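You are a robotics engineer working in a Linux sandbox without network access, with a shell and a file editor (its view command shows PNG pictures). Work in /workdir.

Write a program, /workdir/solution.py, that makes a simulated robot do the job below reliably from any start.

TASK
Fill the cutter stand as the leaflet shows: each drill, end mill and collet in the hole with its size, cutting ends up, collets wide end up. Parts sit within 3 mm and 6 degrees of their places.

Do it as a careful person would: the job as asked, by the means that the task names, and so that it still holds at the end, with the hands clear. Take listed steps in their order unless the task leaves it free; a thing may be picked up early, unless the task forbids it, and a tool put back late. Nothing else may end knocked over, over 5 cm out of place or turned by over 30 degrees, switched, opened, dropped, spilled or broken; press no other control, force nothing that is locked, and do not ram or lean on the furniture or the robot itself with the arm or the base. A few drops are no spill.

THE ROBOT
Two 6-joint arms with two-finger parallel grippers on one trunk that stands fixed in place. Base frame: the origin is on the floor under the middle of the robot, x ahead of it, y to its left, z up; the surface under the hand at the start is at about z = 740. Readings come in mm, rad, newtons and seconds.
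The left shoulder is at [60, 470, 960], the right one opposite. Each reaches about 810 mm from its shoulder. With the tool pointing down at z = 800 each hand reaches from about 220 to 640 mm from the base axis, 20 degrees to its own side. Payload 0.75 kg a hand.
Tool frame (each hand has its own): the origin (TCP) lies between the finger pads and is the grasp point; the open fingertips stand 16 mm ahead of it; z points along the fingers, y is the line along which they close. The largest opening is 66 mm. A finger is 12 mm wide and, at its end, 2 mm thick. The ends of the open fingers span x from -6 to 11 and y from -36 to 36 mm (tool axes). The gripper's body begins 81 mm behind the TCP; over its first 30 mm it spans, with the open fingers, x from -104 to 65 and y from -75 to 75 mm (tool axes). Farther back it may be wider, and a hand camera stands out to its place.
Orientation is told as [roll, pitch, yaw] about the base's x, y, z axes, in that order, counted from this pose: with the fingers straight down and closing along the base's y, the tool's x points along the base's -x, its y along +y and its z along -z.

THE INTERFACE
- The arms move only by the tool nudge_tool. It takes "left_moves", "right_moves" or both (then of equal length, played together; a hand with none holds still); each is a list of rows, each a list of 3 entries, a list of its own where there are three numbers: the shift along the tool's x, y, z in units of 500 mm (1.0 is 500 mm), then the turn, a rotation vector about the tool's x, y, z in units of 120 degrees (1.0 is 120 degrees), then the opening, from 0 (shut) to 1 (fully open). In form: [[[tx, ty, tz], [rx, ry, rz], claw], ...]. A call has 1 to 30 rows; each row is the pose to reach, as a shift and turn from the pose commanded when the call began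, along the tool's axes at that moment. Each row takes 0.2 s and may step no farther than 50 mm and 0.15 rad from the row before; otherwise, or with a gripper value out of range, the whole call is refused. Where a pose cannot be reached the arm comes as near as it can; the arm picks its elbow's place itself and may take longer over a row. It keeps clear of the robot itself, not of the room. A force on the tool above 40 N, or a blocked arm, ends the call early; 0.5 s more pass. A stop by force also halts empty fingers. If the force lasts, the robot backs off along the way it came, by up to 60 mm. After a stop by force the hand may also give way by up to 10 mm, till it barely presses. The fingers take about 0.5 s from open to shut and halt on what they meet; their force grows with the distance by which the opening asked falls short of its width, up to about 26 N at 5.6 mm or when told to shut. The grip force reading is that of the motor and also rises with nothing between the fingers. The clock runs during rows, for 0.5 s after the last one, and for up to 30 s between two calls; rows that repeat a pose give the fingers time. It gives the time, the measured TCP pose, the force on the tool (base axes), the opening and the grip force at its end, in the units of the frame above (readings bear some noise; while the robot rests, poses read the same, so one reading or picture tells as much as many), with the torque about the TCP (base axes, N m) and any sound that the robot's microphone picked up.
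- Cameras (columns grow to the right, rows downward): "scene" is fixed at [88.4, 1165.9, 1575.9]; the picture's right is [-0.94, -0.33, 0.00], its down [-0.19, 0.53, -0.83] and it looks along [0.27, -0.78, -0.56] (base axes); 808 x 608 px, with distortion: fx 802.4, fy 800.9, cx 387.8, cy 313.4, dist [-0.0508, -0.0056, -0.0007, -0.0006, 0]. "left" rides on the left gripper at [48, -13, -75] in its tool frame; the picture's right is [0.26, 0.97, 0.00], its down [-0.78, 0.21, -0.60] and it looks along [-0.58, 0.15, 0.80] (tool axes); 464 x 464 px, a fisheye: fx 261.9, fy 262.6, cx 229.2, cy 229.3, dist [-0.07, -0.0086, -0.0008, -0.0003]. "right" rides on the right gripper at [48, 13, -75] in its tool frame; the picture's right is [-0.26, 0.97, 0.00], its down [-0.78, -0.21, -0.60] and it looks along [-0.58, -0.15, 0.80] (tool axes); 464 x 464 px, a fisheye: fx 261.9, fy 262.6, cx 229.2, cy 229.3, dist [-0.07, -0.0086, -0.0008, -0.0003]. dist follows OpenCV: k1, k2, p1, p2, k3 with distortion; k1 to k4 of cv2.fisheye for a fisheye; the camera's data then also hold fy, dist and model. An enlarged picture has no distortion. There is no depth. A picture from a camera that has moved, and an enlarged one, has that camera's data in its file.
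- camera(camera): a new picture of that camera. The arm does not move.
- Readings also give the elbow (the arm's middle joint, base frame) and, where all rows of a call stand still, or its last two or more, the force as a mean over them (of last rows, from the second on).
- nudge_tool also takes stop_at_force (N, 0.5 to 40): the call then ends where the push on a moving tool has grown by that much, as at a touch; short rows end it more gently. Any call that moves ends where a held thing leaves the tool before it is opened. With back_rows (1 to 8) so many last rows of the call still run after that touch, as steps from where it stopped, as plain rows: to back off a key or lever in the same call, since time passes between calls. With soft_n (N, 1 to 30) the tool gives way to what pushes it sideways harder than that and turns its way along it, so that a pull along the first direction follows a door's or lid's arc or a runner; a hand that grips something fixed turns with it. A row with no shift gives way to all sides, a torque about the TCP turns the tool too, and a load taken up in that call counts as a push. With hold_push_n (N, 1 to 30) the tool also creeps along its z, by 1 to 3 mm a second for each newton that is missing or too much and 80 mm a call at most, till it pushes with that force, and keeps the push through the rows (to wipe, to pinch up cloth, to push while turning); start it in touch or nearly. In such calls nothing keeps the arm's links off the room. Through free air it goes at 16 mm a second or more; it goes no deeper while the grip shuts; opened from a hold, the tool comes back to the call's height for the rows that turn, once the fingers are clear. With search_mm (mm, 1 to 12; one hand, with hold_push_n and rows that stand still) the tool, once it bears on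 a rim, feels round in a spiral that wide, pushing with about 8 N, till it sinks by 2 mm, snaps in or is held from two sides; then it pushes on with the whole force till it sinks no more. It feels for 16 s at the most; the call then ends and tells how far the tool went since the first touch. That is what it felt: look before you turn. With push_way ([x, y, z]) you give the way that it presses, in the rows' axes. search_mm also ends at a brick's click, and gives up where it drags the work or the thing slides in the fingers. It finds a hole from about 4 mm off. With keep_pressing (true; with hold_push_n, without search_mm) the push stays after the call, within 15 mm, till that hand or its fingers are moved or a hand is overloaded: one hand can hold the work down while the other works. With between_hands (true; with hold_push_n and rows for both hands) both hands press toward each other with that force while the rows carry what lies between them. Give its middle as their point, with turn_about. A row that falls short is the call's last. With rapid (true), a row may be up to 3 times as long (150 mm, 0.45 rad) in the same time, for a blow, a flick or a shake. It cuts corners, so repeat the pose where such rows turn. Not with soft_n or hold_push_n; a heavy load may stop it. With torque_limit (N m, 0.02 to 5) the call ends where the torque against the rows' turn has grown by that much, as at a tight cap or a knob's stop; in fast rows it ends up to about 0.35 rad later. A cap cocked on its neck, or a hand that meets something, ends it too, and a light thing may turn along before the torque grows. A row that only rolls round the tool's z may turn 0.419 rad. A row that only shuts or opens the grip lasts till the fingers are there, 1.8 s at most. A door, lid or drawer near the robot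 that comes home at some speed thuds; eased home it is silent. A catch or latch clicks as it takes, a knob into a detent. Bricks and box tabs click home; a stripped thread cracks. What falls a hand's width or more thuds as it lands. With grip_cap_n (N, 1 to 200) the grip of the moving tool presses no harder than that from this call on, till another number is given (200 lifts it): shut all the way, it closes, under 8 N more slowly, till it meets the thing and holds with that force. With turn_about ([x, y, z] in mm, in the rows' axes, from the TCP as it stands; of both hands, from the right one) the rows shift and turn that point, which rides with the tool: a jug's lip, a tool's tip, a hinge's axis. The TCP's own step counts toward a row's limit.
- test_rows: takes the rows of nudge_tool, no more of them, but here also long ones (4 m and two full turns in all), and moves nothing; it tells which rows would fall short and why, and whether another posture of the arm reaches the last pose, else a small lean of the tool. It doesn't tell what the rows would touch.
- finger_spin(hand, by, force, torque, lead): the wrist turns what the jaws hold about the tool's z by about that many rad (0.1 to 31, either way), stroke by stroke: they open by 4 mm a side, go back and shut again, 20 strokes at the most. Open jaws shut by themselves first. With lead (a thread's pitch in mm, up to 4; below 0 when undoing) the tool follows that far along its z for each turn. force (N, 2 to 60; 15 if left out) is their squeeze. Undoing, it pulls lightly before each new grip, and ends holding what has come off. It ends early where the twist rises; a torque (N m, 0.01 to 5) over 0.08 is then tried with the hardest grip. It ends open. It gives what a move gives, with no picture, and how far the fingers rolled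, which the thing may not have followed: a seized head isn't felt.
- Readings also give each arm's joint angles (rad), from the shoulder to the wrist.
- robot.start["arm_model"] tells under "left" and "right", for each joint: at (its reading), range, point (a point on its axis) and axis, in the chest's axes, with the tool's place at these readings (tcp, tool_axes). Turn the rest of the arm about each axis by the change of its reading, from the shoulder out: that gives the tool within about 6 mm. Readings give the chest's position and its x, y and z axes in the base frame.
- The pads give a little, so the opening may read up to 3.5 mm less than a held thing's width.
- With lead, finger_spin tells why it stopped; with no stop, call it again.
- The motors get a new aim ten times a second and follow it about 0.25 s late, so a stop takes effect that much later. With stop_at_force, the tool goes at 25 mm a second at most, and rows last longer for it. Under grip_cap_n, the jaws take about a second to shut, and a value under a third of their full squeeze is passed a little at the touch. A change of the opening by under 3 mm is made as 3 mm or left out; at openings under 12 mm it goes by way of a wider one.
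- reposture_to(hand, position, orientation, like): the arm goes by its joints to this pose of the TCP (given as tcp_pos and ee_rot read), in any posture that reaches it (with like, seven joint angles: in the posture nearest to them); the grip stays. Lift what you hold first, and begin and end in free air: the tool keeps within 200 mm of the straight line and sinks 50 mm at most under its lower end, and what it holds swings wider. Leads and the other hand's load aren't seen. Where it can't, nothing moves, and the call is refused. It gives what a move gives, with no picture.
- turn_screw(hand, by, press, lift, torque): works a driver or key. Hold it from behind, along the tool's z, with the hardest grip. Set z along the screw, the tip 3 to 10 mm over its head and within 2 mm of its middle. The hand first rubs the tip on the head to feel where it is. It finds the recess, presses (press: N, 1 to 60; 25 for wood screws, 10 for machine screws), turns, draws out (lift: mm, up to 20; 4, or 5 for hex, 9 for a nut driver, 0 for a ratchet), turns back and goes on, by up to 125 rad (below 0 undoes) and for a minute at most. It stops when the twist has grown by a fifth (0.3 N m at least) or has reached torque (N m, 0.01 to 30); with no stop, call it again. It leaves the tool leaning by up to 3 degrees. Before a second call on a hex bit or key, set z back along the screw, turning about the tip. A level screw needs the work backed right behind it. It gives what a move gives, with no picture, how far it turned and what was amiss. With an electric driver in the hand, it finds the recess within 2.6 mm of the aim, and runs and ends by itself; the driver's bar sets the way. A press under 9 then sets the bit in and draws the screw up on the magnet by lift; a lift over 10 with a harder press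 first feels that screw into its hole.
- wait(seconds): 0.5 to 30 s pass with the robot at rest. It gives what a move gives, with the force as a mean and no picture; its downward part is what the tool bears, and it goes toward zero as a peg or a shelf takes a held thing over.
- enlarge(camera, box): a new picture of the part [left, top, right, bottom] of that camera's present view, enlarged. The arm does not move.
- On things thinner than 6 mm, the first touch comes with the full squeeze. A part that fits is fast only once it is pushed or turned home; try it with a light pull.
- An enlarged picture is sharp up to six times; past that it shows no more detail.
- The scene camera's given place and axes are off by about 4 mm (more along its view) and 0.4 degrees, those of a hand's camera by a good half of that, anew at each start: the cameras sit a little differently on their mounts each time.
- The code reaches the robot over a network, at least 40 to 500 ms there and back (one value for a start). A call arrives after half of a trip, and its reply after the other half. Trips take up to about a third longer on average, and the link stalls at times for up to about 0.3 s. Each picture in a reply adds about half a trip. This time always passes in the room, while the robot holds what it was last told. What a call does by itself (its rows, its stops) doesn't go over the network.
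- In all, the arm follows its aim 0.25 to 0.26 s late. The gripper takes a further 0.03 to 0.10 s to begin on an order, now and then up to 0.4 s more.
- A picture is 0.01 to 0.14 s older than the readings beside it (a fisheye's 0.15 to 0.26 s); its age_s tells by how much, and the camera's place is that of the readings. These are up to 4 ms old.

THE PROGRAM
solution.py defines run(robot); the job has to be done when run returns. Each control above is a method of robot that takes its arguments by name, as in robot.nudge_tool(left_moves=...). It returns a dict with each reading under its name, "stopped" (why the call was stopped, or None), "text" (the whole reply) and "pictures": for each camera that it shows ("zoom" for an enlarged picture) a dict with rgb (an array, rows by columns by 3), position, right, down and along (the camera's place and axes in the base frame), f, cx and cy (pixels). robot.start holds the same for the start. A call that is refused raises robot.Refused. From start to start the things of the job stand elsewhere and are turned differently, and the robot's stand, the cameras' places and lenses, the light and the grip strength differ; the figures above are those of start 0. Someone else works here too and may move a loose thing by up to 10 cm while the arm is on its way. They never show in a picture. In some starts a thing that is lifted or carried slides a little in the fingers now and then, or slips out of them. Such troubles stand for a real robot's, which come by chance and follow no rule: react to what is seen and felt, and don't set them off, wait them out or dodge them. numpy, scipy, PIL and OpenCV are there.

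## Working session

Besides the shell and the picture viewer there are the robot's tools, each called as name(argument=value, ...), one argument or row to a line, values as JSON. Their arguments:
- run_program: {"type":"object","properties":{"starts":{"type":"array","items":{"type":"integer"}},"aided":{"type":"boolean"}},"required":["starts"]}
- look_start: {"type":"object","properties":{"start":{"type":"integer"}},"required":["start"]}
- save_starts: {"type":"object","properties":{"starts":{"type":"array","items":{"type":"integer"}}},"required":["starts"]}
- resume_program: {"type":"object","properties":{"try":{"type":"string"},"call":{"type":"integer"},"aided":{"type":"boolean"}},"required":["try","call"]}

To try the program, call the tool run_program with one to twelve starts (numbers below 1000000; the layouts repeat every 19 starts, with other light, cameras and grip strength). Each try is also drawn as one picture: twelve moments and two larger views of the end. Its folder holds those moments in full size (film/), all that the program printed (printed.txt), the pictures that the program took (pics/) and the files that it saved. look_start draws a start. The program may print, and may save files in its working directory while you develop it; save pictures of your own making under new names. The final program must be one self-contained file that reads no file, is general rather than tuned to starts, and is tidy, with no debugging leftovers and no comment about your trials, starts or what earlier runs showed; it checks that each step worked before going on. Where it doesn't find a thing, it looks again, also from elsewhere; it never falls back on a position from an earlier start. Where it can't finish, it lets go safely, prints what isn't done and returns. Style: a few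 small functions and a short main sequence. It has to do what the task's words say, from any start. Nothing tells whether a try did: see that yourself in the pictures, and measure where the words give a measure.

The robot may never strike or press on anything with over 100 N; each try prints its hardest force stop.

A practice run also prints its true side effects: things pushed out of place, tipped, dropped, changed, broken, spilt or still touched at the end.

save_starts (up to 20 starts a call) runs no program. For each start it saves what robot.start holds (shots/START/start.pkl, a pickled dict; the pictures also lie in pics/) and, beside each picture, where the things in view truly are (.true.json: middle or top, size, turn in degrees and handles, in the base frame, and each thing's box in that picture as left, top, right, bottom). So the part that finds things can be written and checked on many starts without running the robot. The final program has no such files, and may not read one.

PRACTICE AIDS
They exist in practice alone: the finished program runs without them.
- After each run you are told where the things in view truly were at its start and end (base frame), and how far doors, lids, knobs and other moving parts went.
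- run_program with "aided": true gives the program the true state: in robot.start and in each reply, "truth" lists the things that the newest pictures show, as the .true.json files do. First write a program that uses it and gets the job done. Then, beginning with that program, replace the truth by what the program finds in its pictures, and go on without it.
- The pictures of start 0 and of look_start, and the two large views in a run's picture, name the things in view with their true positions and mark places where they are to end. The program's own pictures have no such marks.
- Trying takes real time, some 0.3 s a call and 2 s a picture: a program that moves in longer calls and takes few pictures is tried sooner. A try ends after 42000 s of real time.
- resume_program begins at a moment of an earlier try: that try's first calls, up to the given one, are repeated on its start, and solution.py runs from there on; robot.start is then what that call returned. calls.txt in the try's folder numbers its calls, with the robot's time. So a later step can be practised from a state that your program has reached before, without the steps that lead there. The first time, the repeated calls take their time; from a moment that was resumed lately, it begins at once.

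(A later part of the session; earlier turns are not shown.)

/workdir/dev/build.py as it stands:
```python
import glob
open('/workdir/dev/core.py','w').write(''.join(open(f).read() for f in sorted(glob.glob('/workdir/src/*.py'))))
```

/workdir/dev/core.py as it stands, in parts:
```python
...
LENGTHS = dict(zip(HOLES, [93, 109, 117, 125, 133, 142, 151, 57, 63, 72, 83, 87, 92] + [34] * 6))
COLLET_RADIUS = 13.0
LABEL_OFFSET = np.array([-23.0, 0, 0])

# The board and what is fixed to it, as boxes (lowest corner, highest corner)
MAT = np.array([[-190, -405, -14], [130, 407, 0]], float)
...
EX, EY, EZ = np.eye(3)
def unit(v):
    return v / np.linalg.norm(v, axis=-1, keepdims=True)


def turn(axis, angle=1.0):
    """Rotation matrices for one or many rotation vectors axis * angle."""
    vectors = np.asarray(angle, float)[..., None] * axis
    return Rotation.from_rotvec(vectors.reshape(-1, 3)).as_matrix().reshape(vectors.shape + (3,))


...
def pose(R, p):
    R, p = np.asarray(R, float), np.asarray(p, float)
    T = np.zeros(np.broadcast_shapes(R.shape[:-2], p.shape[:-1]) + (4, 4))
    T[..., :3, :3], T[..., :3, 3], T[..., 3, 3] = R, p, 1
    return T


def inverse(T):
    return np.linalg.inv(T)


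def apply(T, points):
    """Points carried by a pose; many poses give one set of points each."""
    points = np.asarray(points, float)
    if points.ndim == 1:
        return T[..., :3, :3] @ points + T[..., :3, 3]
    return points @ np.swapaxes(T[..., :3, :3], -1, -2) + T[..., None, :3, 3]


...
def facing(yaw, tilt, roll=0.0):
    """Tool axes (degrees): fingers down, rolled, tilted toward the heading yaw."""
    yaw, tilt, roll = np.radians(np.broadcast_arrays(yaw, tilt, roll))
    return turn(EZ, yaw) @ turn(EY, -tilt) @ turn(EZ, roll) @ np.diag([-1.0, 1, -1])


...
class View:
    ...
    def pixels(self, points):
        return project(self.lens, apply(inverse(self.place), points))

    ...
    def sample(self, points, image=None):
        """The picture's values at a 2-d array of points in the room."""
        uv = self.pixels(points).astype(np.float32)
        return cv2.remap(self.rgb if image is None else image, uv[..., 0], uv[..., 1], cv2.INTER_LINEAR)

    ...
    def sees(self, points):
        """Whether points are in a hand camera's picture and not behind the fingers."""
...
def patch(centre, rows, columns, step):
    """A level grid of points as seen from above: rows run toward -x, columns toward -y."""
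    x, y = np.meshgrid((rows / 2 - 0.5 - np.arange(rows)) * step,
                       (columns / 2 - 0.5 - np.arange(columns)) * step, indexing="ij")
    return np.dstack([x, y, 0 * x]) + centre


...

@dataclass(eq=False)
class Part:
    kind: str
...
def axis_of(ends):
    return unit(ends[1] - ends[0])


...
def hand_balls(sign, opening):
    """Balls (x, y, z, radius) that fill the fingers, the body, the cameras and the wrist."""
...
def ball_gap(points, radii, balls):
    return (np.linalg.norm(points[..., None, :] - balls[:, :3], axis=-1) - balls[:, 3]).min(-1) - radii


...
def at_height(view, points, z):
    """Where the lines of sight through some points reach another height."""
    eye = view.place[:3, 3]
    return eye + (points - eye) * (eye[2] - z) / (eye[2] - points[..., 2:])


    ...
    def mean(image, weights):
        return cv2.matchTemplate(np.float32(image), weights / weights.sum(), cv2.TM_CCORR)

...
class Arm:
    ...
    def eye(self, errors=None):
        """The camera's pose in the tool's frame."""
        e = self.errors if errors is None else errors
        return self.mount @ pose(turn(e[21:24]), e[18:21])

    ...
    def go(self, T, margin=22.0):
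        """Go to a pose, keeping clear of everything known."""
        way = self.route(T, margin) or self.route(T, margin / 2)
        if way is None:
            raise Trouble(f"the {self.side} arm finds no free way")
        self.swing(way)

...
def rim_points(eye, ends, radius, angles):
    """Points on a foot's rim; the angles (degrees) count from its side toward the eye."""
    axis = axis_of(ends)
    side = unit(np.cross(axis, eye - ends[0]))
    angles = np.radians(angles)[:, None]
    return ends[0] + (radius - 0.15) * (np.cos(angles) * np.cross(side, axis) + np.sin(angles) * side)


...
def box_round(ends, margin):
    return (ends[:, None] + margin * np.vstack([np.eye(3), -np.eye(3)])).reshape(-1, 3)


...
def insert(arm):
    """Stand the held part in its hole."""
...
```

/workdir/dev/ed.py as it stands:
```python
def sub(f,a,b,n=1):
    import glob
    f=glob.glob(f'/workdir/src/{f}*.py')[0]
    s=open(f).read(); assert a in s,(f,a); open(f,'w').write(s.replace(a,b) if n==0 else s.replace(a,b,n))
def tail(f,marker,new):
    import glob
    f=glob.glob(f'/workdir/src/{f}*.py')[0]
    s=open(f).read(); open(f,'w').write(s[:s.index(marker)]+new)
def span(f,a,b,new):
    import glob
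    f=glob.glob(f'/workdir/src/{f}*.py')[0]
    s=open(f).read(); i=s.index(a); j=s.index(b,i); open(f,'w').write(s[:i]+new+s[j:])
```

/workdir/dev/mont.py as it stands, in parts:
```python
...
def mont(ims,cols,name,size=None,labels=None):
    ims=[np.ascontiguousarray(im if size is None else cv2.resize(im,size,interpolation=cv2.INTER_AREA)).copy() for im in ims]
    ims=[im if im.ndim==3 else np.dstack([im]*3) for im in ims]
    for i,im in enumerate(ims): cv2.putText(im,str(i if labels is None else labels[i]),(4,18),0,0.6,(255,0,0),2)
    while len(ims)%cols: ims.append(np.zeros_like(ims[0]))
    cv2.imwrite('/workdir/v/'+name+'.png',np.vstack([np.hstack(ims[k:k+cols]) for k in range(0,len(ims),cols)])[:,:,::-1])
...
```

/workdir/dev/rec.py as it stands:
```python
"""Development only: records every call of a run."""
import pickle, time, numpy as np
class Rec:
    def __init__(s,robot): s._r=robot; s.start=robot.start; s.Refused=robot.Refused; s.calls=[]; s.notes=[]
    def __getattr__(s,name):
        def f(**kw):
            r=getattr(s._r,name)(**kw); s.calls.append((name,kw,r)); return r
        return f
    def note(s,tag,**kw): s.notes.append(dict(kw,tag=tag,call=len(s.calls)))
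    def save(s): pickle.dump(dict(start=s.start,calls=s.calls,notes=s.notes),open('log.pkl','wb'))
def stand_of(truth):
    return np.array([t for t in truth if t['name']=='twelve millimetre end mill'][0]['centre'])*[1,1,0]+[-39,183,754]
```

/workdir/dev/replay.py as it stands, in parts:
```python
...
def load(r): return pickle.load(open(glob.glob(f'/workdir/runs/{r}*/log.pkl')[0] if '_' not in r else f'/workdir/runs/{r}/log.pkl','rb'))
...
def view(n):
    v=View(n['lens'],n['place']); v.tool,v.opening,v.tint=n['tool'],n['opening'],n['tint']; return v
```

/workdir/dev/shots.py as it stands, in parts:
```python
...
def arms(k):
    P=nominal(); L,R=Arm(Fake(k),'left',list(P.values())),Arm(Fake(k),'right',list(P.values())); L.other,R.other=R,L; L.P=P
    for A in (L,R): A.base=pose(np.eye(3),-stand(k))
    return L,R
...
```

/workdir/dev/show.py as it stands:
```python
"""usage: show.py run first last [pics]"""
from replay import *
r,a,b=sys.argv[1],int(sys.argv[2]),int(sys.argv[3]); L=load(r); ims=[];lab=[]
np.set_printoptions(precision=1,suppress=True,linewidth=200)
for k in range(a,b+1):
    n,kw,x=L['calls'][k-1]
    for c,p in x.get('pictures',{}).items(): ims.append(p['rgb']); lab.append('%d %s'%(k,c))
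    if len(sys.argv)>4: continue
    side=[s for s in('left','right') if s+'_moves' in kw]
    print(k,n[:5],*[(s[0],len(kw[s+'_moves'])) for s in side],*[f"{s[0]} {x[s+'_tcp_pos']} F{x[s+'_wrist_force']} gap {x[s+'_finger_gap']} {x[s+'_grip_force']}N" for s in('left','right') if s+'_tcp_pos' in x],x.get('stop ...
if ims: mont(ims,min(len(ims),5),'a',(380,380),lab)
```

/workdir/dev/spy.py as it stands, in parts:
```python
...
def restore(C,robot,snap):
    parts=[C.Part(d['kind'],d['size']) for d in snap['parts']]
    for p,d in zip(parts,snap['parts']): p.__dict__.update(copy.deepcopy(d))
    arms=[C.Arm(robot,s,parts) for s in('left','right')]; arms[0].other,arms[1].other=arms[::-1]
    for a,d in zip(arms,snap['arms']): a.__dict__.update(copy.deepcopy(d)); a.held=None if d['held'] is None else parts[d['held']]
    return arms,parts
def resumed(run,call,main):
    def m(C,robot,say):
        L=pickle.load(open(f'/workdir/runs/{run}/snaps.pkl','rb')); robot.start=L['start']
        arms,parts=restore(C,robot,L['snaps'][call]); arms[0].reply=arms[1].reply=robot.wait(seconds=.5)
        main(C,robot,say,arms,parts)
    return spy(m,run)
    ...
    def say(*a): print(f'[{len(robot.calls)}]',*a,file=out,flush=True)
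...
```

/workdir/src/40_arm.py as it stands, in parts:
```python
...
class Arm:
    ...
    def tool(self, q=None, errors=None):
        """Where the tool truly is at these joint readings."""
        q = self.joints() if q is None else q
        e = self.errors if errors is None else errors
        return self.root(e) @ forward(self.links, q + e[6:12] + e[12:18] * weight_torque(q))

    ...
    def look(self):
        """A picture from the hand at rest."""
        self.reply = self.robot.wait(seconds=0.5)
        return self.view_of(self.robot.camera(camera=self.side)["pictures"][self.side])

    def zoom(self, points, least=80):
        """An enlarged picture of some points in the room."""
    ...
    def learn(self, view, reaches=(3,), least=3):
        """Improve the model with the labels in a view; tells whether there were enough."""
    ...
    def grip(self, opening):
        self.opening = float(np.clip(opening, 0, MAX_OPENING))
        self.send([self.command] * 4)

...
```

resume_program(
  try="023_start27",
  call=244,
  aided=true,
)

```text
start 27: the program ran to its end; ended at 528 s after 11 calls; force stops 0; side effects: none; picture: runs/024_start27/film.png
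truly, at the start (base frame, mm): six millimetre collet middle [567.0, -324.0, 771.0], turned -64.0 degrees; eight millimetre collet middle [358.0, -334.0, 771.0], turned 31.0 degrees; ten millimetre collet middle [332.0, -180.0, 771.0], turned -173.0 degrees; twelve millimetre collet middle [572.0, -398.0, 771.0], turned -39.0 degrees; fourteen millimetre collet middle [570.0, -137.0, 771.0], turned -168.0 degrees; sixteen millimetre collet middle [302.0, -297.0, 771.0], turned -78.0 degrees; six millimetre end mill middle [498.0, -243.0, 770.0], turned -90.0 degrees; eight millimetre end mill middle [498.0, -403.0, 772.0], turned -90.0 degrees; ten millimetre end mill middle [498.0, -323.0, 773.0], turned -90.0 degrees; twelve millimetre end mill middle [498.0, -203.0, 774.0], turned -90.0 degrees; fourteen millimetre end mill middle [498.0, -363.0, 776.0], turned -90.0 degrees; sixteen millimetre end mill middle [498.0, -283.0, 777.0], turned -90.0 degrees; six millimetre jobber drill middle [414.0, 333.0, 770.0], turned -90.0 degrees; seven millimetre jobber drill middle [419.0, 193.0, 771.0], turned -90.0 degrees; eight millimetre jobber drill middle [422.0, 263.0, 772.0], turned -90.0 degrees; nine millimetre jobber drill middle [424.0, 368.0, 772.0], turned -90.0 degrees
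truly, at the end (base frame, mm): six millimetre collet middle [567.0, -324.0, 771.0], turned -64.0 degrees; eight millimetre collet middle [358.0, -334.0, 771.0], turned 31.0 degrees; ten millimetre collet middle [332.0, -180.0, 771.0], turned -173.0 degrees; twelve millimetre collet middle [572.0, -398.0, 771.0], turned -39.0 degrees; fourteen millimetre collet middle [341.0, -79.0, 771.0], turned -167.0 degrees; sixteen millimetre collet middle [302.0, -297.0, 771.0], turned -78.0 degrees; six millimetre end mill middle [498.0, -243.0, 770.0], turned -90.0 degrees; eight millimetre end mill middle [498.0, -403.0, 772.0], turned -90.0 degrees; ten millimetre end mill middle [498.0, -323.0, 773.0], turned -90.0 degrees; twelve millimetre end mill middle [498.0, -203.0, 774.0], turned -90.0 degrees; fourteen millimetre end mill middle [498.0, -363.0, 776.0], turned -90.0 degrees; sixteen millimetre end mill middle [498.0, -283.0, 777.0], turned -90.0 degrees; six millimetre jobber drill middle [517.0, 91.0, 820.0], turned -91.0 degrees; seven millimetre jobber drill middle [518.0, 54.0, 828.0], turned -104.0 degrees; eight millimetre jobber drill middle [517.0, 17.0, 832.0], turned -104.0 degrees; nine millimetre jobber drill middle [517.0, -20.0, 836.0], turned -105.0 degrees
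517.4 11.0 29.3 11.3 29.1 None []
524.0 12.4 0.1 12.2 28.7 None []
528.0 12.4 0.0 12.2 29.3 None []
```

View /workdir/v/a.png

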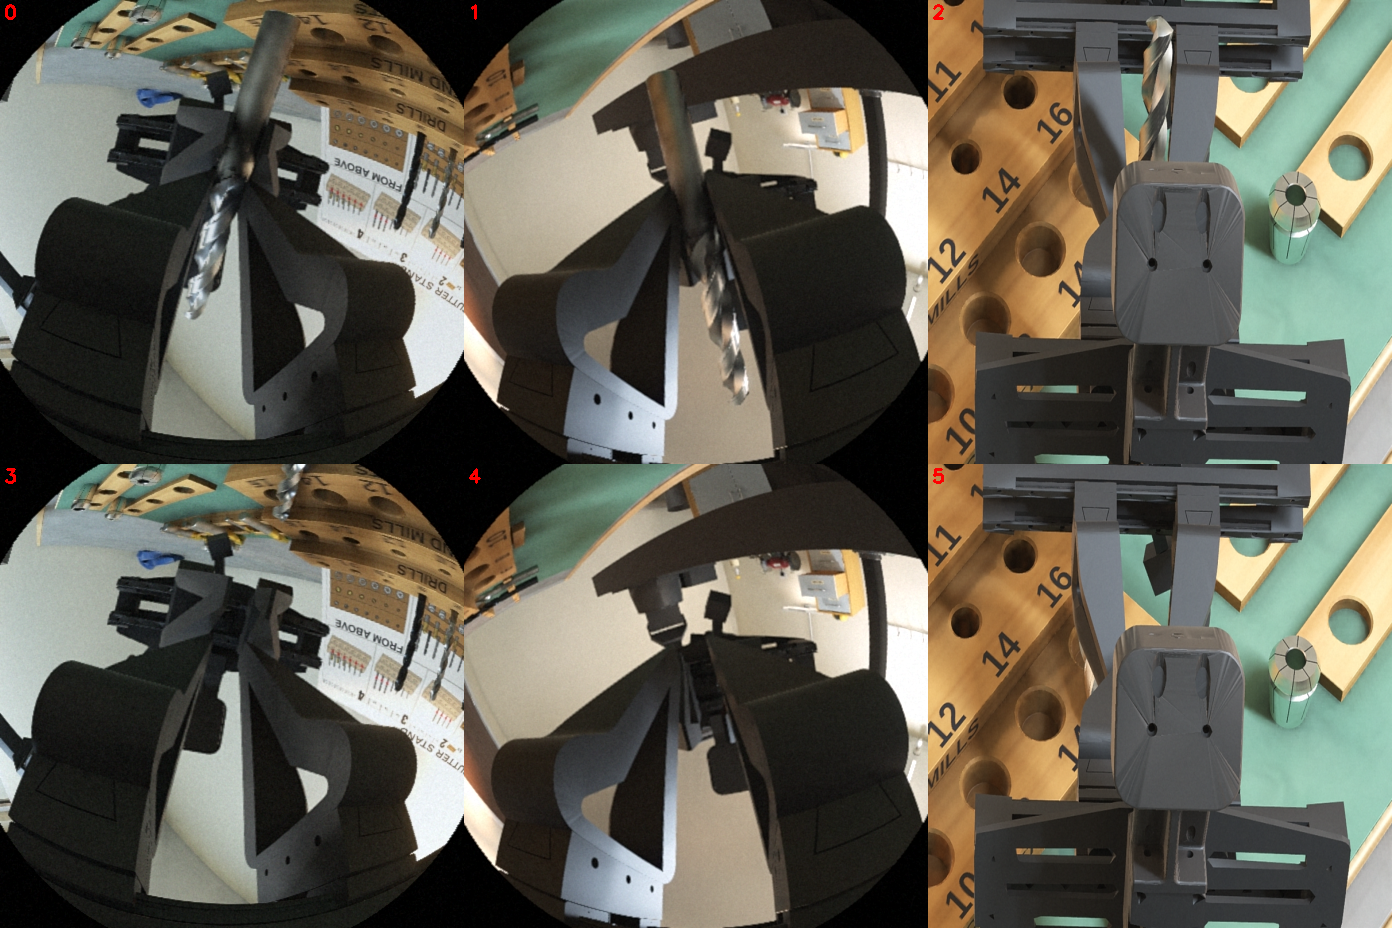

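```bash
cd /workdir/dev; cat > t47.py <<'EOF'
from replay import *
from spy import restore
import os
np.set_printoptions(precision=1,suppress=True,linewidth=200)
class F:
    def __init__(s,st): s.start=st
for r in sorted(glob.glob('/workdir/runs/023_*')):
    L=load(os.path.basename(r)); C=L['calls']; SN=pickle.load(open(r+'/snaps.pkl','rb')); 
    for k in range(1,len(C)-1):
        a,b=C[k-1][2],C[k][2]
        if all('left_grip_force' in x for x in (a,b)) and a['left_grip_force']>10 and a['right_grip_force']>10 and min(b['left_grip_force'],b['right_grip_force'])<10:
            c=max(x for x in SN['snaps'] if x<k); arms,parts=restore(core,F(SN['start']),SN['snaps'][c])
            for A in arms: A.reply=a
            g=[A for A in arms if A.held][0]; t=g.other; p=g.held; d=round(2*p.radius)
            T=inverse(g.tool())@t.tool(); e=apply(inverse(T),g.grasp); ax=axis_of(e)
            gap=lambda o1,o2: ball_gap(apply(T,hand_balls(t.sign,o1)[:,:3]),hand_balls(t.sign,o1)[:,3],hand_balls(g.sign,o2)).min()
            lean=lambda e: np.degrees(np.arctan2(-axis_of(e)[2],-axis_of(e)[0]))
            print(r[-2:],p,'giver reach %.0f lean %.0f'%((8*EZ-g.grasp[0])@axis_of(g.grasp),lean(g.grasp)),'taker reach %.0f lean %.0f y %.1f'%((5*EZ-e[0])@ax,lean(e),e[:,1].mean()),'turn %.0f'%np.degrees(np.arccos(T[1,1])),'gaps shut %.1f open %.1f %.1f'%(gap(d,d),gap(d,d+11),gap(d+13,d)))
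EOF
python3 t47.py | sort -k2n -k4 | cut -c1-140
```

```text
24 6 mm end mill giver reach 28 lean 0 taker reach 50 lean 42 y 0.5 turn 105 gaps shut 2.6 open 5.5 2.9
27 6 mm end mill giver reach 29 lean -10 taker reach 49 lean 42 y -0.4 turn 90 gaps shut 2.8 open 5.8 2.9
28 6 mm end mill giver reach 29 lean -10 taker reach 49 lean 42 y -1.4 turn 90 gaps shut 2.5 open 5.4 2.1
23 6 mm end mill giver reach 29 lean 0 taker reach 49 lean 42 y -0.8 turn 90 gaps shut 2.6 open 6.3 2.0
25 6 mm end mill giver reach 29 lean 0 taker reach 50 lean 42 y 0.7 turn 90 gaps shut 2.4 open 5.8 1.6
20 6 mm end mill giver reach 29 lean 0 taker reach 51 lean 42 y 0.3 turn 105 gaps shut 3.4 open 6.4 3.8
21 6 mm end mill giver reach 30 lean -0 taker reach 51 lean 42 y -0.7 turn 90 gaps shut 2.2 open 5.9 1.6
50 6 mm end mill giver reach 30 lean -0 taker reach 52 lean 42 y -0.9 turn 90 gaps shut 2.8 open 6.5 1.9
20 8 mm end mill giver reach 32 lean -0 taker reach 56 lean 42 y 0.0 turn 105 gaps shut 5.6 open 8.5 5.3
24 8 mm end mill giver reach 32 lean -10 taker reach 56 lean 28 y -0.6 turn 90 gaps shut 7.3 open 9.5 7.1
25 8 mm end mill giver reach 32 lean -10 taker reach 56 lean 36 y -0.5 turn 90 gaps shut 7.2 open 10.0 7.2
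27 8 mm end mill giver reach 32 lean -10 taker reach 57 lean 28 y -0.2 turn 90 gaps shut 7.5 open 9.6 7.3
23 8 mm end mill giver reach 32 lean -10 taker reach 57 lean 28 y -0.6 turn 90 gaps shut 7.6 open 9.7 7.3
50 8 mm end mill giver reach 33 lean -10 taker reach 56 lean 32 y 0.0 turn 90 gaps shut 6.0 open 8.1 5.6
28 8 mm end mill giver reach 33 lean -10 taker reach 56 lean 42 y -0.0 turn 90 gaps shut 5.0 open 7.7 4.9
21 8 mm end mill giver reach 34 lean -10 taker reach 56 lean 42 y -0.6 turn 90 gaps shut 4.7 open 7.1 4.6
24 10 mm end mill giver reach 35 lean -10 taker reach 64 lean 28 y 0.2 turn 120 gaps shut 12.9 open 13.3 12.8
20 10 mm end mill giver reach 36 lean 0 taker reach 65 lean 28 y -0.1 turn 105 gaps shut 10.8 open 12.7 9.9
21 10 mm end mill giver reach 37 lean -0 taker reach 64 lean 32 y 0.1 turn 105 gaps shut 8.9 open 11.6 8.6
25 10 mm end mill giver reach 37 lean -10 taker reach 65 lean 32 y 0.7 turn 120 gaps shut 11.3 open 11.7 11.7
28 10 mm end mill giver reach 37 lean 0 taker reach 64 lean 36 y 0.7 turn 105 gaps shut 9.1 open 11.7 8.3
23 10 mm end mill giver reach 37 lean 0 taker reach 66 lean 28 y -0.8 turn 120 gaps shut 11.2 open 12.5 9.4
50 10 mm end mill giver reach 38 lean -0 taker reach 63 lean 28 y 0.6 turn 135 gaps shut 8.5 open 9.3 6.4
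27 10 mm end mill giver reach 38 lean -10 taker reach 64 lean 28 y -0.9 turn 165 gaps shut 9.6 open 11.4 8.9
27 12 mm drill giver reach 73 lean -0 taker reach 50 lean 24 y -1.1 turn 180 gaps shut 3.0 open 1.3 6.5
25 12 mm end mill giver reach 41 lean 0 taker reach 78 lean 28 y -0.9 turn 90 gaps shut 17.6 open 18.8 16.3
50 12 mm end mill giver reach 42 lean -10 taker reach 76 lean 24 y -0.2 turn 75 gaps shut 18.0 open 18.7 17.2
23 12 mm end mill giver reach 42 lean 0 taker reach 74 lean 24 y -0.5 turn 150 gaps shut 14.3 open 16.1 12.0
28 12 mm end mill giver reach 43 lean -0 taker reach 75 lean 36 y -0.6 turn 105 gaps shut 13.6 open 16.1 12.7
27 12 mm end mill giver reach 43 lean -0 taker reach 76 lean 42 y -0.2 turn 150 gaps shut 13.1 open 15.3 10.8
20 12 mm end mill giver reach 43 lean 0 taker reach 75 lean 24 y -0.7 turn 90 gaps shut 13.5 open 13.4 11.7
24 12 mm end mill giver reach 45 lean -10 taker reach 75 lean 24 y 0.3 turn 135 gaps shut 14.6 open 14.9 13.7
21 12 mm end mill giver reach 46 lean -10 taker reach 77 lean 32 y 0.9 turn 90 gaps shut 13.7 open 16.0 13.4
50 14 mm end mill giver reach 44 lean -0 taker reach 79 lean 24 y -0.6 turn 90 gaps shut 15.6 open 15.9 13.7
24 14 mm end mill giver reach 44 lean 0 taker reach 79 lean 24 y 0.0 turn 180 gaps shut 16.7 open 18.2 16.3
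24 16 mm end mill giver reach 46 lean -10 taker reach 83 lean 42 y 0.6 turn 149 gaps shut 18.8 open 20.1 17.7
27 16 mm end mill giver reach 46 lean 0 taker reach 83 lean 32 y -0.5 turn 165 gaps shut 18.3 open 20.1 17.0
21 16 mm end mill giver reach 46 lean 0 taker reach 85 lean 42 y 0.3 turn 75 gaps shut 16.0 open 16.0 16.0
50 16 mm end mill giver reach 47 lean -10 taker reach 86 lean 32 y -1.2 turn 90 gaps shut 22.6 open 24.4 22.3
20 16 mm end mill giver reach 49 lean -0 taker reach 85 lean 24 y 0.5 turn 120 gaps shut 18.5 open 19.4 16.5
```

```bash
cd /workdir; grep -n "6 mm collet" runs/023_start23/out.txt | cut -c1-170 | head -14; n=$(grep -n "6 mm collet is not where" runs/023_start23/out.txt | cut -d: -f1); sed -n "$((n-8)),$((n+3))p" runs/023_start23/out.txt | cut -c1-170; cd dev; cat > trk.py <<'EOF'
"""usage: trk.py run 'name part'  - prints where the truth of a thing changes"""
from replay import *
L=load(sys.argv[1]); last=None
for k,(n,kw,x) in enumerate(L['calls']):
    t=next((t for t in x.get('truth') or [] if sys.argv[2] in t['name'] and t['name'].startswith(sys.argv[2][:3])),None)
    if t and (last is None or np.abs(np.subtract(t['centre'],last)).max()>2): print(k+1,x.get('t'),t['centre'],t['tilt']); last=t['centre']
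EOF
python3 trk.py 023_start23 'six millimetre collet'; echo; python3 trk.py 023_start28 'twelve millimetre collet'; grep -h -B2 -A2 "sink False" ../runs/023_start2[0-3]/out.txt | cut -c1-130 | head -60
```

```text
23:[102]   collet 16 mm collet [-129.2 -276. ] [(np.float64(16.2), 0.93)] err [-0.8  0.3  0. ] dtilt 0
24:[103]   collet 6 mm collet [ -93.2 -385.6] [(np.float64(6.3), 0.97)] err [-0.8 -0.4  0. ] dtilt 0
174:[537] take r 6 mm collet [ -92.9 -384.6    0.   -92.9 -384.6   34. ]
175:[545]   collet 6 mm collet [ -94.4 -384.6] [(np.float64(5.8), 0.96)] err [ 0.4 -0.4  0. ] dtilt 0
179:[554] take l 6 mm collet [-150.   75.    0. -150.   75.   34.]
180:[560] PRINT Trouble: the 6 mm collet is not where it was
192:[603]   collet 16 mm collet [-129.  -274.8] [(np.float64(16.0), 0.98)] err [-1.  -0.6  0. ] dtilt 0
212:[680] PRINT Trouble: the 6 mm collet is not to be found
224:[724]   collet 16 mm collet [-129.  -274.8] [(np.float64(16.0), 0.98)] err [-1.  -0.9  0. ] dtilt 0
244:[802] PRINT Trouble: the 6 mm collet is not to be found
256:[846]   collet 16 mm collet [-129.  -274.8] [(np.float64(16.0), 0.98)] err [-1.  -0.6  0. ] dtilt 0
275:[921] PRINT Trouble: the 6 mm collet is not to be found
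287:[966]   collet 16 mm collet [-129.  -274.8] [(np.float64(16.0), 0.98)] err [-1.  -0.9  0. ] dtilt 0
307:[1045] PRINT Trouble: the 6 mm collet is not to be found
[533]   sink True  [  0.7   0.6 -16. ]
[537]   seated 6 mm end mill True [] err [0.4 0.  0. ] dtilt 0
[537] take r 6 mm collet [ -92.9 -384.6    0.   -92.9 -384.6   34. ]
[545]   collet 6 mm collet [ -94.4 -384.6] [(np.float64(5.8), 0.96)] err [ 0.4 -0.4  0. ] dtilt 0
[545]   pre [] err [ 0.4 -0.4  0. ] dtilt 0
[548]   gap r 24.5
[549]   set down [-150.   75.    0.]
[554] take l 6 mm collet [-150.   75.    0. -150.   75.   34.]
[560] PRINT Trouble: the 6 mm collet is not where it was
[562] look [-150.   75.]
[568]   collet 10 mm collet [-119.6  -15.4] [(np.float64(10.2), 0.97)] err [-0.4 -0.9  0. ] dtilt 0
[568] look [-110.  100.]
1 4.0 [316.0, -305.0, 771.0] 0
549 1201.5 [317.0, -304.0, 811.0] 2
550 1210.2 [260.0, 155.0, 795.0] 2
552 1214.6 [261.0, 156.0, 771.0] 2
558 1235.2 [285.0, 238.0, 766.0] 82

1 4.7 [539.0, -259.0, 771.0] 0
580 1393.9 [486.0, -334.0, 771.0] 0
600 1431.8 [487.0, -336.0, 811.0] 3
601 1438.7 [368.0, 10.0, 806.0] 3
604 1442.8 [368.0, 9.0, 798.0] 3
605 1445.5 [368.0, 8.0, 788.0] 3
606 1447.9 [368.0, 9.0, 784.0] 3
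607 1449.9 [367.0, 9.0, 779.0] 0
[264]   gap l 8.8
[270]   held l [0.74, 0.77, 0.77] foot moved [-0.2 -0.7  2.7] gap 8.8
[273]   sink False stirred [ 1.  -2.1 -1.8]
[277]   held l [0.76, 0.78, 0.78] foot moved [-0.   0.2  1.1] gap 8.8
[280]   sink False stirred [ 0.5 -3.8 -2.4]
[284]   held l [0.75, 0.76, 0.77] foot moved [-0.7  0.   1. ] gap 8.8
[287]   sink True stirred [ 0.8 -0.5 -8.7]
--
[344]   gap r 13.2
[351]   held r [0.51, 0.61, 0.6] foot moved [-0.2 -0.5 -2. ] gap 13.2 err [-0.8  0.3  0.1] dtilt -1
[354]   sink False stirred [2.  3.9 0.2]
[358]   held r [0.59, 0.66, 0.65] foot moved [ 1.   0.5 -3.1] gap 13.2 err [ 0.4 -0.2 -0.4] dtilt -1
[360]   sink True  [ 1.   0.7 -4.9]
--
[378]   gap l 10.9
[389]   held l [0.44, 0.53, 0.54] foot moved [-0.5  0.4  0.2] gap 10.9 err [ 0.3 -0.2 -0.3] dtilt 1
[392]   sink False stirred [ 4.9 -2.8  0.3]
[396]   held l [0.5, 0.56, 0.54] foot moved [ 2.3  0.3 -1. ] gap 10.9 err [ 0.2 -0.6  1.5] dtilt 2
[399]   sink False stirred [ 5.1 -0.9 -2.1]
[407]   held l [0.5, 0.6, 0.6, 0.57, 0.65, 0.64] foot moved [ 1.8  0.  -4.9] gap 10.9 err [ 0.5 -0.4  0.1] dtilt 3
[409]   sink True  [ 1.3  0.3 -5.5]
--
[161]   gap l 6.7
[168]   held l [0.84, 0.86, 0.86] foot moved [-0.3  0.5  0.8] gap 6.7 err [ 0.3 -1.5  0.3] dtilt -1
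[171]   sink False stirred [ 3.2 -1.9 -0.4]
[175]   held l [0.82, 0.84, 0.85] foot moved [0.6 0.5 0. ] gap 6.7 err [-0.1 -1.2  0.7] dtilt 1
[178]   sink False stirred [ 2.7 -2.9 -1.2]
[182]   held l [0.84, 0.86, 0.86] foot moved [-0.5 -0.3 -0.2] gap 6.7 err [-0.3 -0.8  0.8] dtilt 1
[185]   sink True stirred [ 1.7  0.5 -6.9]
--
[249]   gap l 11.1
[255]   held l [0.86, 0.85, 0.85] foot moved [-0.1  0.2  1. ] gap 11.1
[258]   sink False stirred [ 1.8 -4.9  0.3]
[262]   held l [0.86, 0.83, 0.84] foot moved [ 0.  -0.1  0.4] gap 11.1
[264]   sink True  [ 0.5  0.8 -5.4]
--
[302]   gap l 9.0
[308]   held l [0.82, 0.82, 0.83] foot moved [-0.4  0.1  0.7] gap 9.0
[311]   sink False stirred [ 2.3 -1.9 -0.7]
[315]   held l [0.8, 0.82, 0.82] foot moved [ 1.   0.6 -2.4] gap 9.0
[318]   sink False stirred [ 4.3  0.1 -2. ]
[322]   held l [0.8, 0.83, 0.83] foot moved [ 0.7  0.4 -1.6] gap 9.0
[324]   sink True  [ 2.3  1.8 -5.9]
```

```bash
cd /workdir/dev; python3 show.py 023_start23 550 560 | cut -c1-200; python3 - <<'EOF'
from replay import *
L=load('023_start23')
for k in range(550,562):
    x=L['calls'][k-1][2]; print(k,x.get('t'),[(t['centre'],t['tilt'],t['yaw']) for t in x.get('truth') or [] if t['name']=='six millimetre collet'],x.get('left_ee_rot'),x.get('right_ee_rot'))
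EOF
python3 show.py 023_start23 558 568 p
```

```text
550 nudge ('r', 30) l [329.5, 470.1, 1051.2] F[-1.6, 0.5, -1.0] gap 16.8 0.2N r [255.2, 155.6, 817.5] F[-3.8, -14.7, 3.0] gap 24.5 33.5N  
551 nudge ('r', 2) l [329.5, 470.1, 1051.2] F[-0.6, -0.7, 0.0] gap 16.8 0.1N r [254.8, 155.9, 817.9] F[-1.4, 0.2, -0.8] gap 24.5 32.9N  
552 nudge ('r', 14) l [329.6, 470.1, 1051.2] F[-0.8, -0.5, 0.5] gap 16.8 0.0N r [256.0, 156.9, 793.6] F[-1.5, -4.3, -0.6] gap 24.5 33.2N  
553 nudge ('r', 4) l [329.6, 470.1, 1051.2] F[-1.4, 0.9, 0.4] gap 16.8 0.1N r [255.5, 157.4, 793.7] F[0.5, 4.1, -0.2] gap 34.4 0.0N  
554 nudge ('r', 11) l [329.6, 470.1, 1051.2] F[0.0, 0.5, -1.4] gap 16.8 0.2N r [247.4, 142.2, 822.1] F[0.3, 0.9, -1.7] gap 34.4 0.1N  
555 nudge ('r', 30) l [329.6, 470.0, 1051.2] F[-0.9, 1.0, -0.8] gap 16.8 0.1N r [366.6, -434.8, 1042.1] F[7.7, 1.8, 2.3] gap 34.4 0.1N  
556 nudge ('r', 9) l [329.6, 470.0, 1051.2] F[-0.8, 0.6, 0.7] gap 16.8 0.1N r [330.1, -469.6, 1050.3] F[3.2, 1.0, 1.5] gap 34.4 0.0N  
557 nudge ('l', 4) l [329.6, 469.8, 1051.2] F[1.8, -1.6, 0.8] gap 38.8 0.0N r [330.1, -469.7, 1050.3] F[3.2, 0.0, 1.6] gap 34.4 0.0N  
558 nudge ('l', 24) l [258.0, 160.7, 826.7] F[0.5, -0.5, -1.6] gap 38.8 0.1N r [329.9, -469.7, 1050.2] F[2.5, -0.2, 1.1] gap 34.4 0.0N  
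559 wait l [258.0, 160.8, 826.7] F[0.8, -1.0, -0.8] gap 38.8 0.1N r [329.9, -469.8, 1050.2] F[2.3, 0.3, 0.9] gap 34.4 0.0N  
560 camer  
550 1210.2 [([260.0, 155.0, 795.0], 2, 174.0)] [0.0, -0.002, 0.001] [0.073, -0.548, 0.957]
551 1211.2 [([260.0, 155.0, 796.0], 2, 174.0)] [0.0, -0.002, 0.001] [0.079, -0.546, 0.951]
552 1214.6 [([261.0, 156.0, 771.0], 2, 174.0)] [0.0, -0.002, 0.001] [0.073, -0.551, 0.955]
553 1216.1 [([260.0, 157.0, 771.0], 0, 174.0)] [0.0, -0.002, 0.001] [0.081, -0.553, 0.95]
554 1219.1 [([260.0, 157.0, 771.0], 0, 174.0)] [0.0, -0.002, 0.001] [0.082, -0.553, 0.948]
555 1225.9 [([260.0, 157.0, 771.0], 0, 174.0)] [0.0, -0.002, 0.001] [-0.014, -0.052, 0.084]
556 1228.2 [([260.0, 157.0, 771.0], 0, 174.0)] [0.0, -0.002, 0.001] [0.002, -0.002, 0.004]
557 1229.8 [([260.0, 157.0, 771.0], 0, 174.0)] [-0.002, -0.002, 0.001] [0.002, -0.002, 0.004]
558 1235.2 [([285.0, 238.0, 766.0], 82, 164.0)] [-0.016, -0.131, 0.279] [0.002, -0.002, 0.004]
559 1236.3 [([285.0, 238.0, 766.0], 82, 164.0)] [-0.016, -0.131, 0.279] [0.002, -0.003, 0.004]
560 None [([285.0, 238.0, 766.0], 82, 164.0)] None None
561 1237.5 [([285.0, 238.0, 766.0], 82, 164.0)] [-0.016, -0.131, 0.279] [0.002, -0.003, 0.004]
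```

View /workdir/v/a.png

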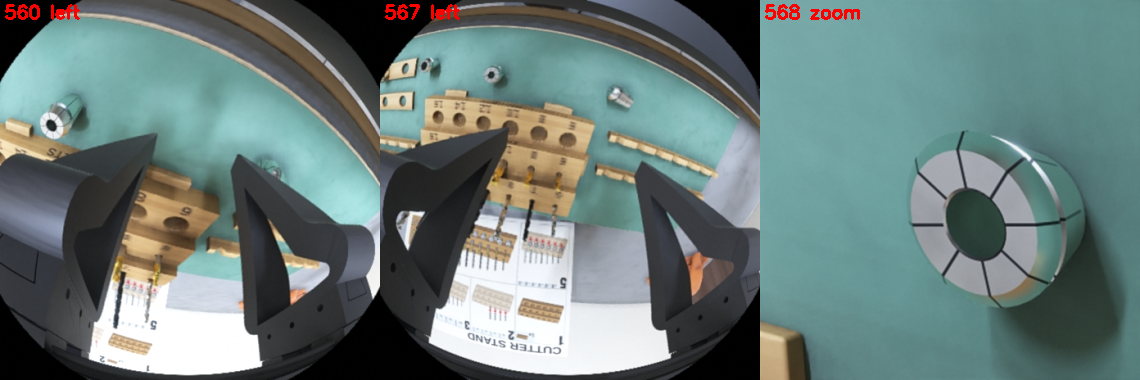

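```bash
cd /workdir; cat > dev/e2.py <<'EOF'
import numpy as np
def main(C,robot,say,arms,parts):
    from core import EZ,pose,facing
    from mont import mont
    arm=arms[0]; c=np.array([-124.6,158,12]); ims=[]; arm.grip(66)
    for yaw,tilt,far in [(0,30,230),(0,30,140),(-40,20,150),(30,0,150),(-60,45,140),(0,0,130)]:
        R=facing(yaw,tilt); T=pose(R,c-far*(R@[-0.05,0,1])-R@arm.eye()[:3,3])
        try: arm.go(T)
        except C.Trouble as t: say(t); continue
        v=arm.look(); arm.learn(v); z=arm.zoom(C.box_round(c[None],28),40); ims.append(z.lens['rgb'])
    mont(ims,3,'a',(464,464))
EOF
cat > solution.py <<'EOF'
import sys; sys.path.insert(0,'/workdir/dev')
from spy import resumed
import e2
run=resumed('023_start23',562,e2.main)
EOF
```

```text
(no output)
```

resume_program(
  try="023_start23",
  call=562,
  aided=true,
)

```text
start 23: the program ran to its end; ended at 1288 s after 28 calls; force stops 0; side effects: none; picture: runs/025_start23/film.png
truly, at the start (base frame, mm): six millimetre collet middle [316.0, -305.0, 771.0], turned 84.0 degrees; eight millimetre collet middle [269.0, -305.0, 771.0], turned -154.0 degrees; ten millimetre collet middle [516.0, 1.0, 771.0], turned -129.0 degrees; twelve millimetre collet middle [373.0, -290.0, 771.0], turned 144.0 degrees; fourteen millimetre collet middle [277.0, -56.0, 771.0], turned 151.0 degrees; sixteen millimetre collet middle [280.0, -195.0, 771.0], turned -90.0 degrees; six millimetre end mill middle [448.0, -143.0, 770.0], turned -90.0 degrees; eight millimetre end mill middle [448.0, -303.0, 772.0], turned -90.0 degrees; ten millimetre end mill middle [448.0, -223.0, 773.0], turned -90.0 degrees; twelve millimetre end mill middle [448.0, -103.0, 774.0], turned -90.0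 degrees; fourteen millimetre end mill middle [448.0, -263.0, 776.0], turned -90.0 degrees; sixteen millimetre end mill middle [448.0, -183.0, 777.0], turned -90.0 degrees; six millimetre jobber drill middle [364.0, 433.0, 770.0], turned -90.0 degrees; seven millimetre jobber drill middle [369.0, 293.0, 771.0], turned -90.0 degrees; eight millimetre jobber drill middle [372.0, 363.0, 772.0], turned -90.0 degrees; nine millimetre jobber drill middle [374.0, 468.0, 772.0], turned -90.0 degrees
truly, at the end (base frame, mm): six millimetre collet middle [285.0, 238.0, 766.0], turned 164.0 degrees; eight millimetre collet middle [269.0, -305.0, 771.0], turned -154.0 degrees; ten millimetre collet middle [290.0, 64.0, 771.0], turned -143.0 degrees; twelve millimetre collet middle [373.0, -290.0, 771.0], turned 144.0 degrees; fourteen millimetre collet middle [277.0, -56.0, 771.0], turned 151.0 degrees; sixteen millimetre collet middle [280.0, -195.0, 771.0], turned -90.0 degrees; six millimetre end mill middle [417.0, 185.0, 798.0], turned 2.0 degrees; eight millimetre end mill middle [417.0, 143.0, 801.0], turned -1.0 degrees; ten millimetre end mill middle [417.0, 101.0, 806.0], turned 139.0 degrees; twelve millimetre end mill middle [417.0, 59.0, 811.0], turned 95.0 degrees; fourteen millimetre end mill middle [417.0, 17.0, 813.0], turned -90.0 degrees; sixteen millimetre end mill middle [417.0, -25.0, 816.0], turned -89.0 degrees; six millimetre jobber drill middle [467.0, 191.0, 820.0], turned -91.0 degrees; seven millimetre jobber drill middle [467.0, 154.0, 828.0], turned -95.0 degrees; eight millimetre jobber drill middle [467.0, 117.0, 832.0], turned -102.0 degrees; nine millimetre jobber drill middle [467.0, 80.0, 836.0], turned -91.0 degrees
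```

View /workdir/v/a.png

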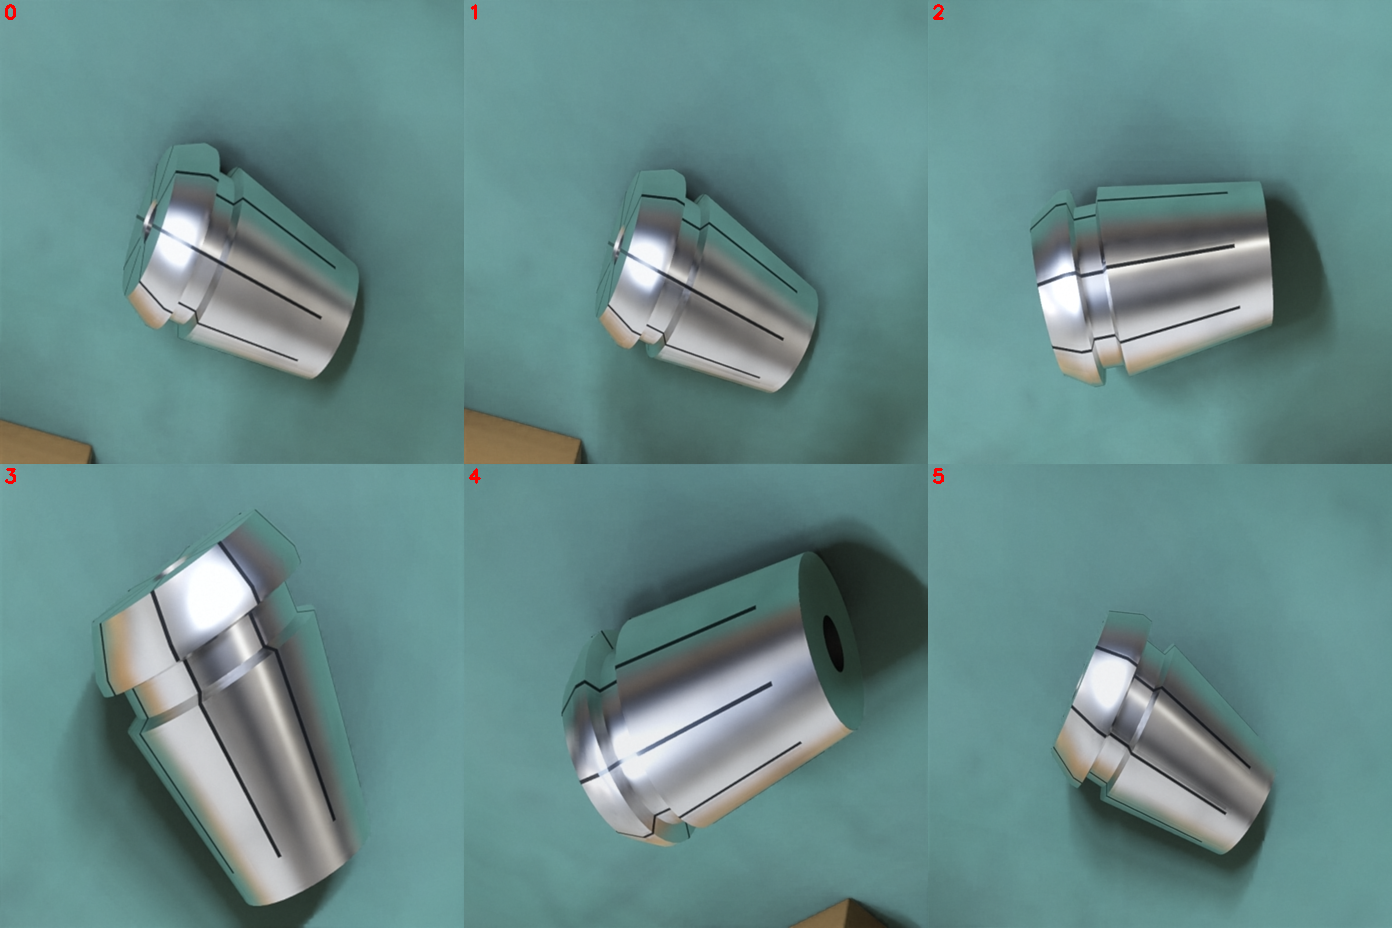

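```bash
cd /workdir/dev; cat > e_.py <<'EOF'
from ed import *
sub('10_head','''COLLET_RADIUS = 13.0
''','''COLLET_RADIUS = 13.0
COLLET_RINGS = [(0, 9.3), (23, 12.5), (27, 13), (34, 10.3)]  # its edges: height and radius
COLLET_TAPER = np.radians(8)
''')
sub('36_finding','''@dataclass
class Bar:''','''def collet_edges(eye, ends):
    """Lines along which a collet shows edges from the side: its rings, its outline and its slits."""
    axis = axis_of(ends)
    rings = np.array([rim_points(eye, ends + height * axis, radius, np.linspace(-85, 85, 13))
                      for height, radius in COLLET_RINGS])
    return np.vstack([rings, np.linspace(rings[0], rings[1], 13, axis=1)[[0, 0, 3, 6, 9, 12, 12]]])


def find_fallen(view, middle, reach, step):
    """The best match for a collet that lies on its side within reach of a point, in its level: score and ends."""
    rim, span = int(26 / step), 2 * int(reach / step) + 1
    grid = patch(middle, span + 2 * rim, span + 2 * rim, step)
    rows, columns = np.gradient(cv2.GaussianBlur(view.sample(grid), (0, 0), 0.8), axis=(0, 1))
    field = ((rows + 1j * columns) ** 2).sum(2) * view.sees(grid)
    field /= np.abs(field) + 30
    best = (-1, None)
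    for heading in np.radians(np.arange(0, 360, 12 * step)):
        axis = turn(EZ, heading) @ turn(EY, -COLLET_TAPER) @ EX
        ends = middle + np.outer([-17, 17], axis)
        lines = (middle - at_height(view, collet_edges(view.place[:3, 3], ends), middle[2]))[..., :2] / step
        places = np.clip(np.round((lines[:, 1:] + lines[:, :-1]) / 2).astype(int) + rim, 0, 2 * rim).reshape(-1, 2)
        ways = (unit(np.diff(lines, axis=1)) @ [1, -1j]).ravel() ** 2
        score = -sum((field[i:i + span, j:j + span] * way).real for (i, j), way in zip(places, ways)) / len(ways)
        i, j = np.unravel_index(score.argmax(), score.shape)
        best = max(best, (score[i, j], ends - middle + grid[i + rim, j + rim]), key=lambda b: b[0])
    return best


@dataclass
class Bar:''')
EOF
python3 e_.py; python3 build.py; cat > t48.py <<'EOF'
from replay import *
import time
L=load('025_start23'); c=np.array([-124.6,158,12.]); ims=[]
for n in L['notes']:
    if n['tag']!='view': continue
    v=view(n); t0=time.time(); wide=n['lens'].get('model')=='fisheye'
    s,e=find_fallen(v,c+([20,-30,0] if wide else [3,-2,0]),50 if wide else 8,1.0 if wide else 0.35)
    print(wide,'%.2f'%s,e.mean(0)-c,'%.0f'%np.degrees(np.arctan2(*axis_of(e)[1::-1])),'%.1fs'%(time.time()-t0))
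    if not wide:
        im=n['lens']['rgb'].copy()
        for p in v.pixels(collet_edges(v.place[:3,3],e).reshape(-1,3)): cv2.circle(im,tuple(int(x) for x in p),2,(255,0,255),-1)
        ims.append(im)
mont(ims,6,'a',(320,320))
EOF
python3 t48.py
```

```text
True 0.50 [55. -7.  0.] 180 0.1s
False 0.64 [-0.85  0.1   0.  ] -108 0.1s
True 0.50 [2. 1. 0.] -108 0.1s
False 0.64 [-0.85 -0.95  0.  ] -108 0.1s
True 0.52 [-3.  2.  0.] -108 0.1s
False 0.63 [-0.5  -0.25  0.  ] -108 0.1s
True 0.59 [ 3. -1.  0.] -108 0.1s
False 0.60 [-0.15 -0.25  0.  ] -108 0.1s
True 0.59 [-2.  4.  0.] -108 0.1s
False 0.58 [ 0.2  -0.25  0.  ] -104 0.1s
True 0.57 [3. 0. 0.] -108 0.1s
False 0.60 [-0.5  -0.25  0.  ] -108 0.1s
```

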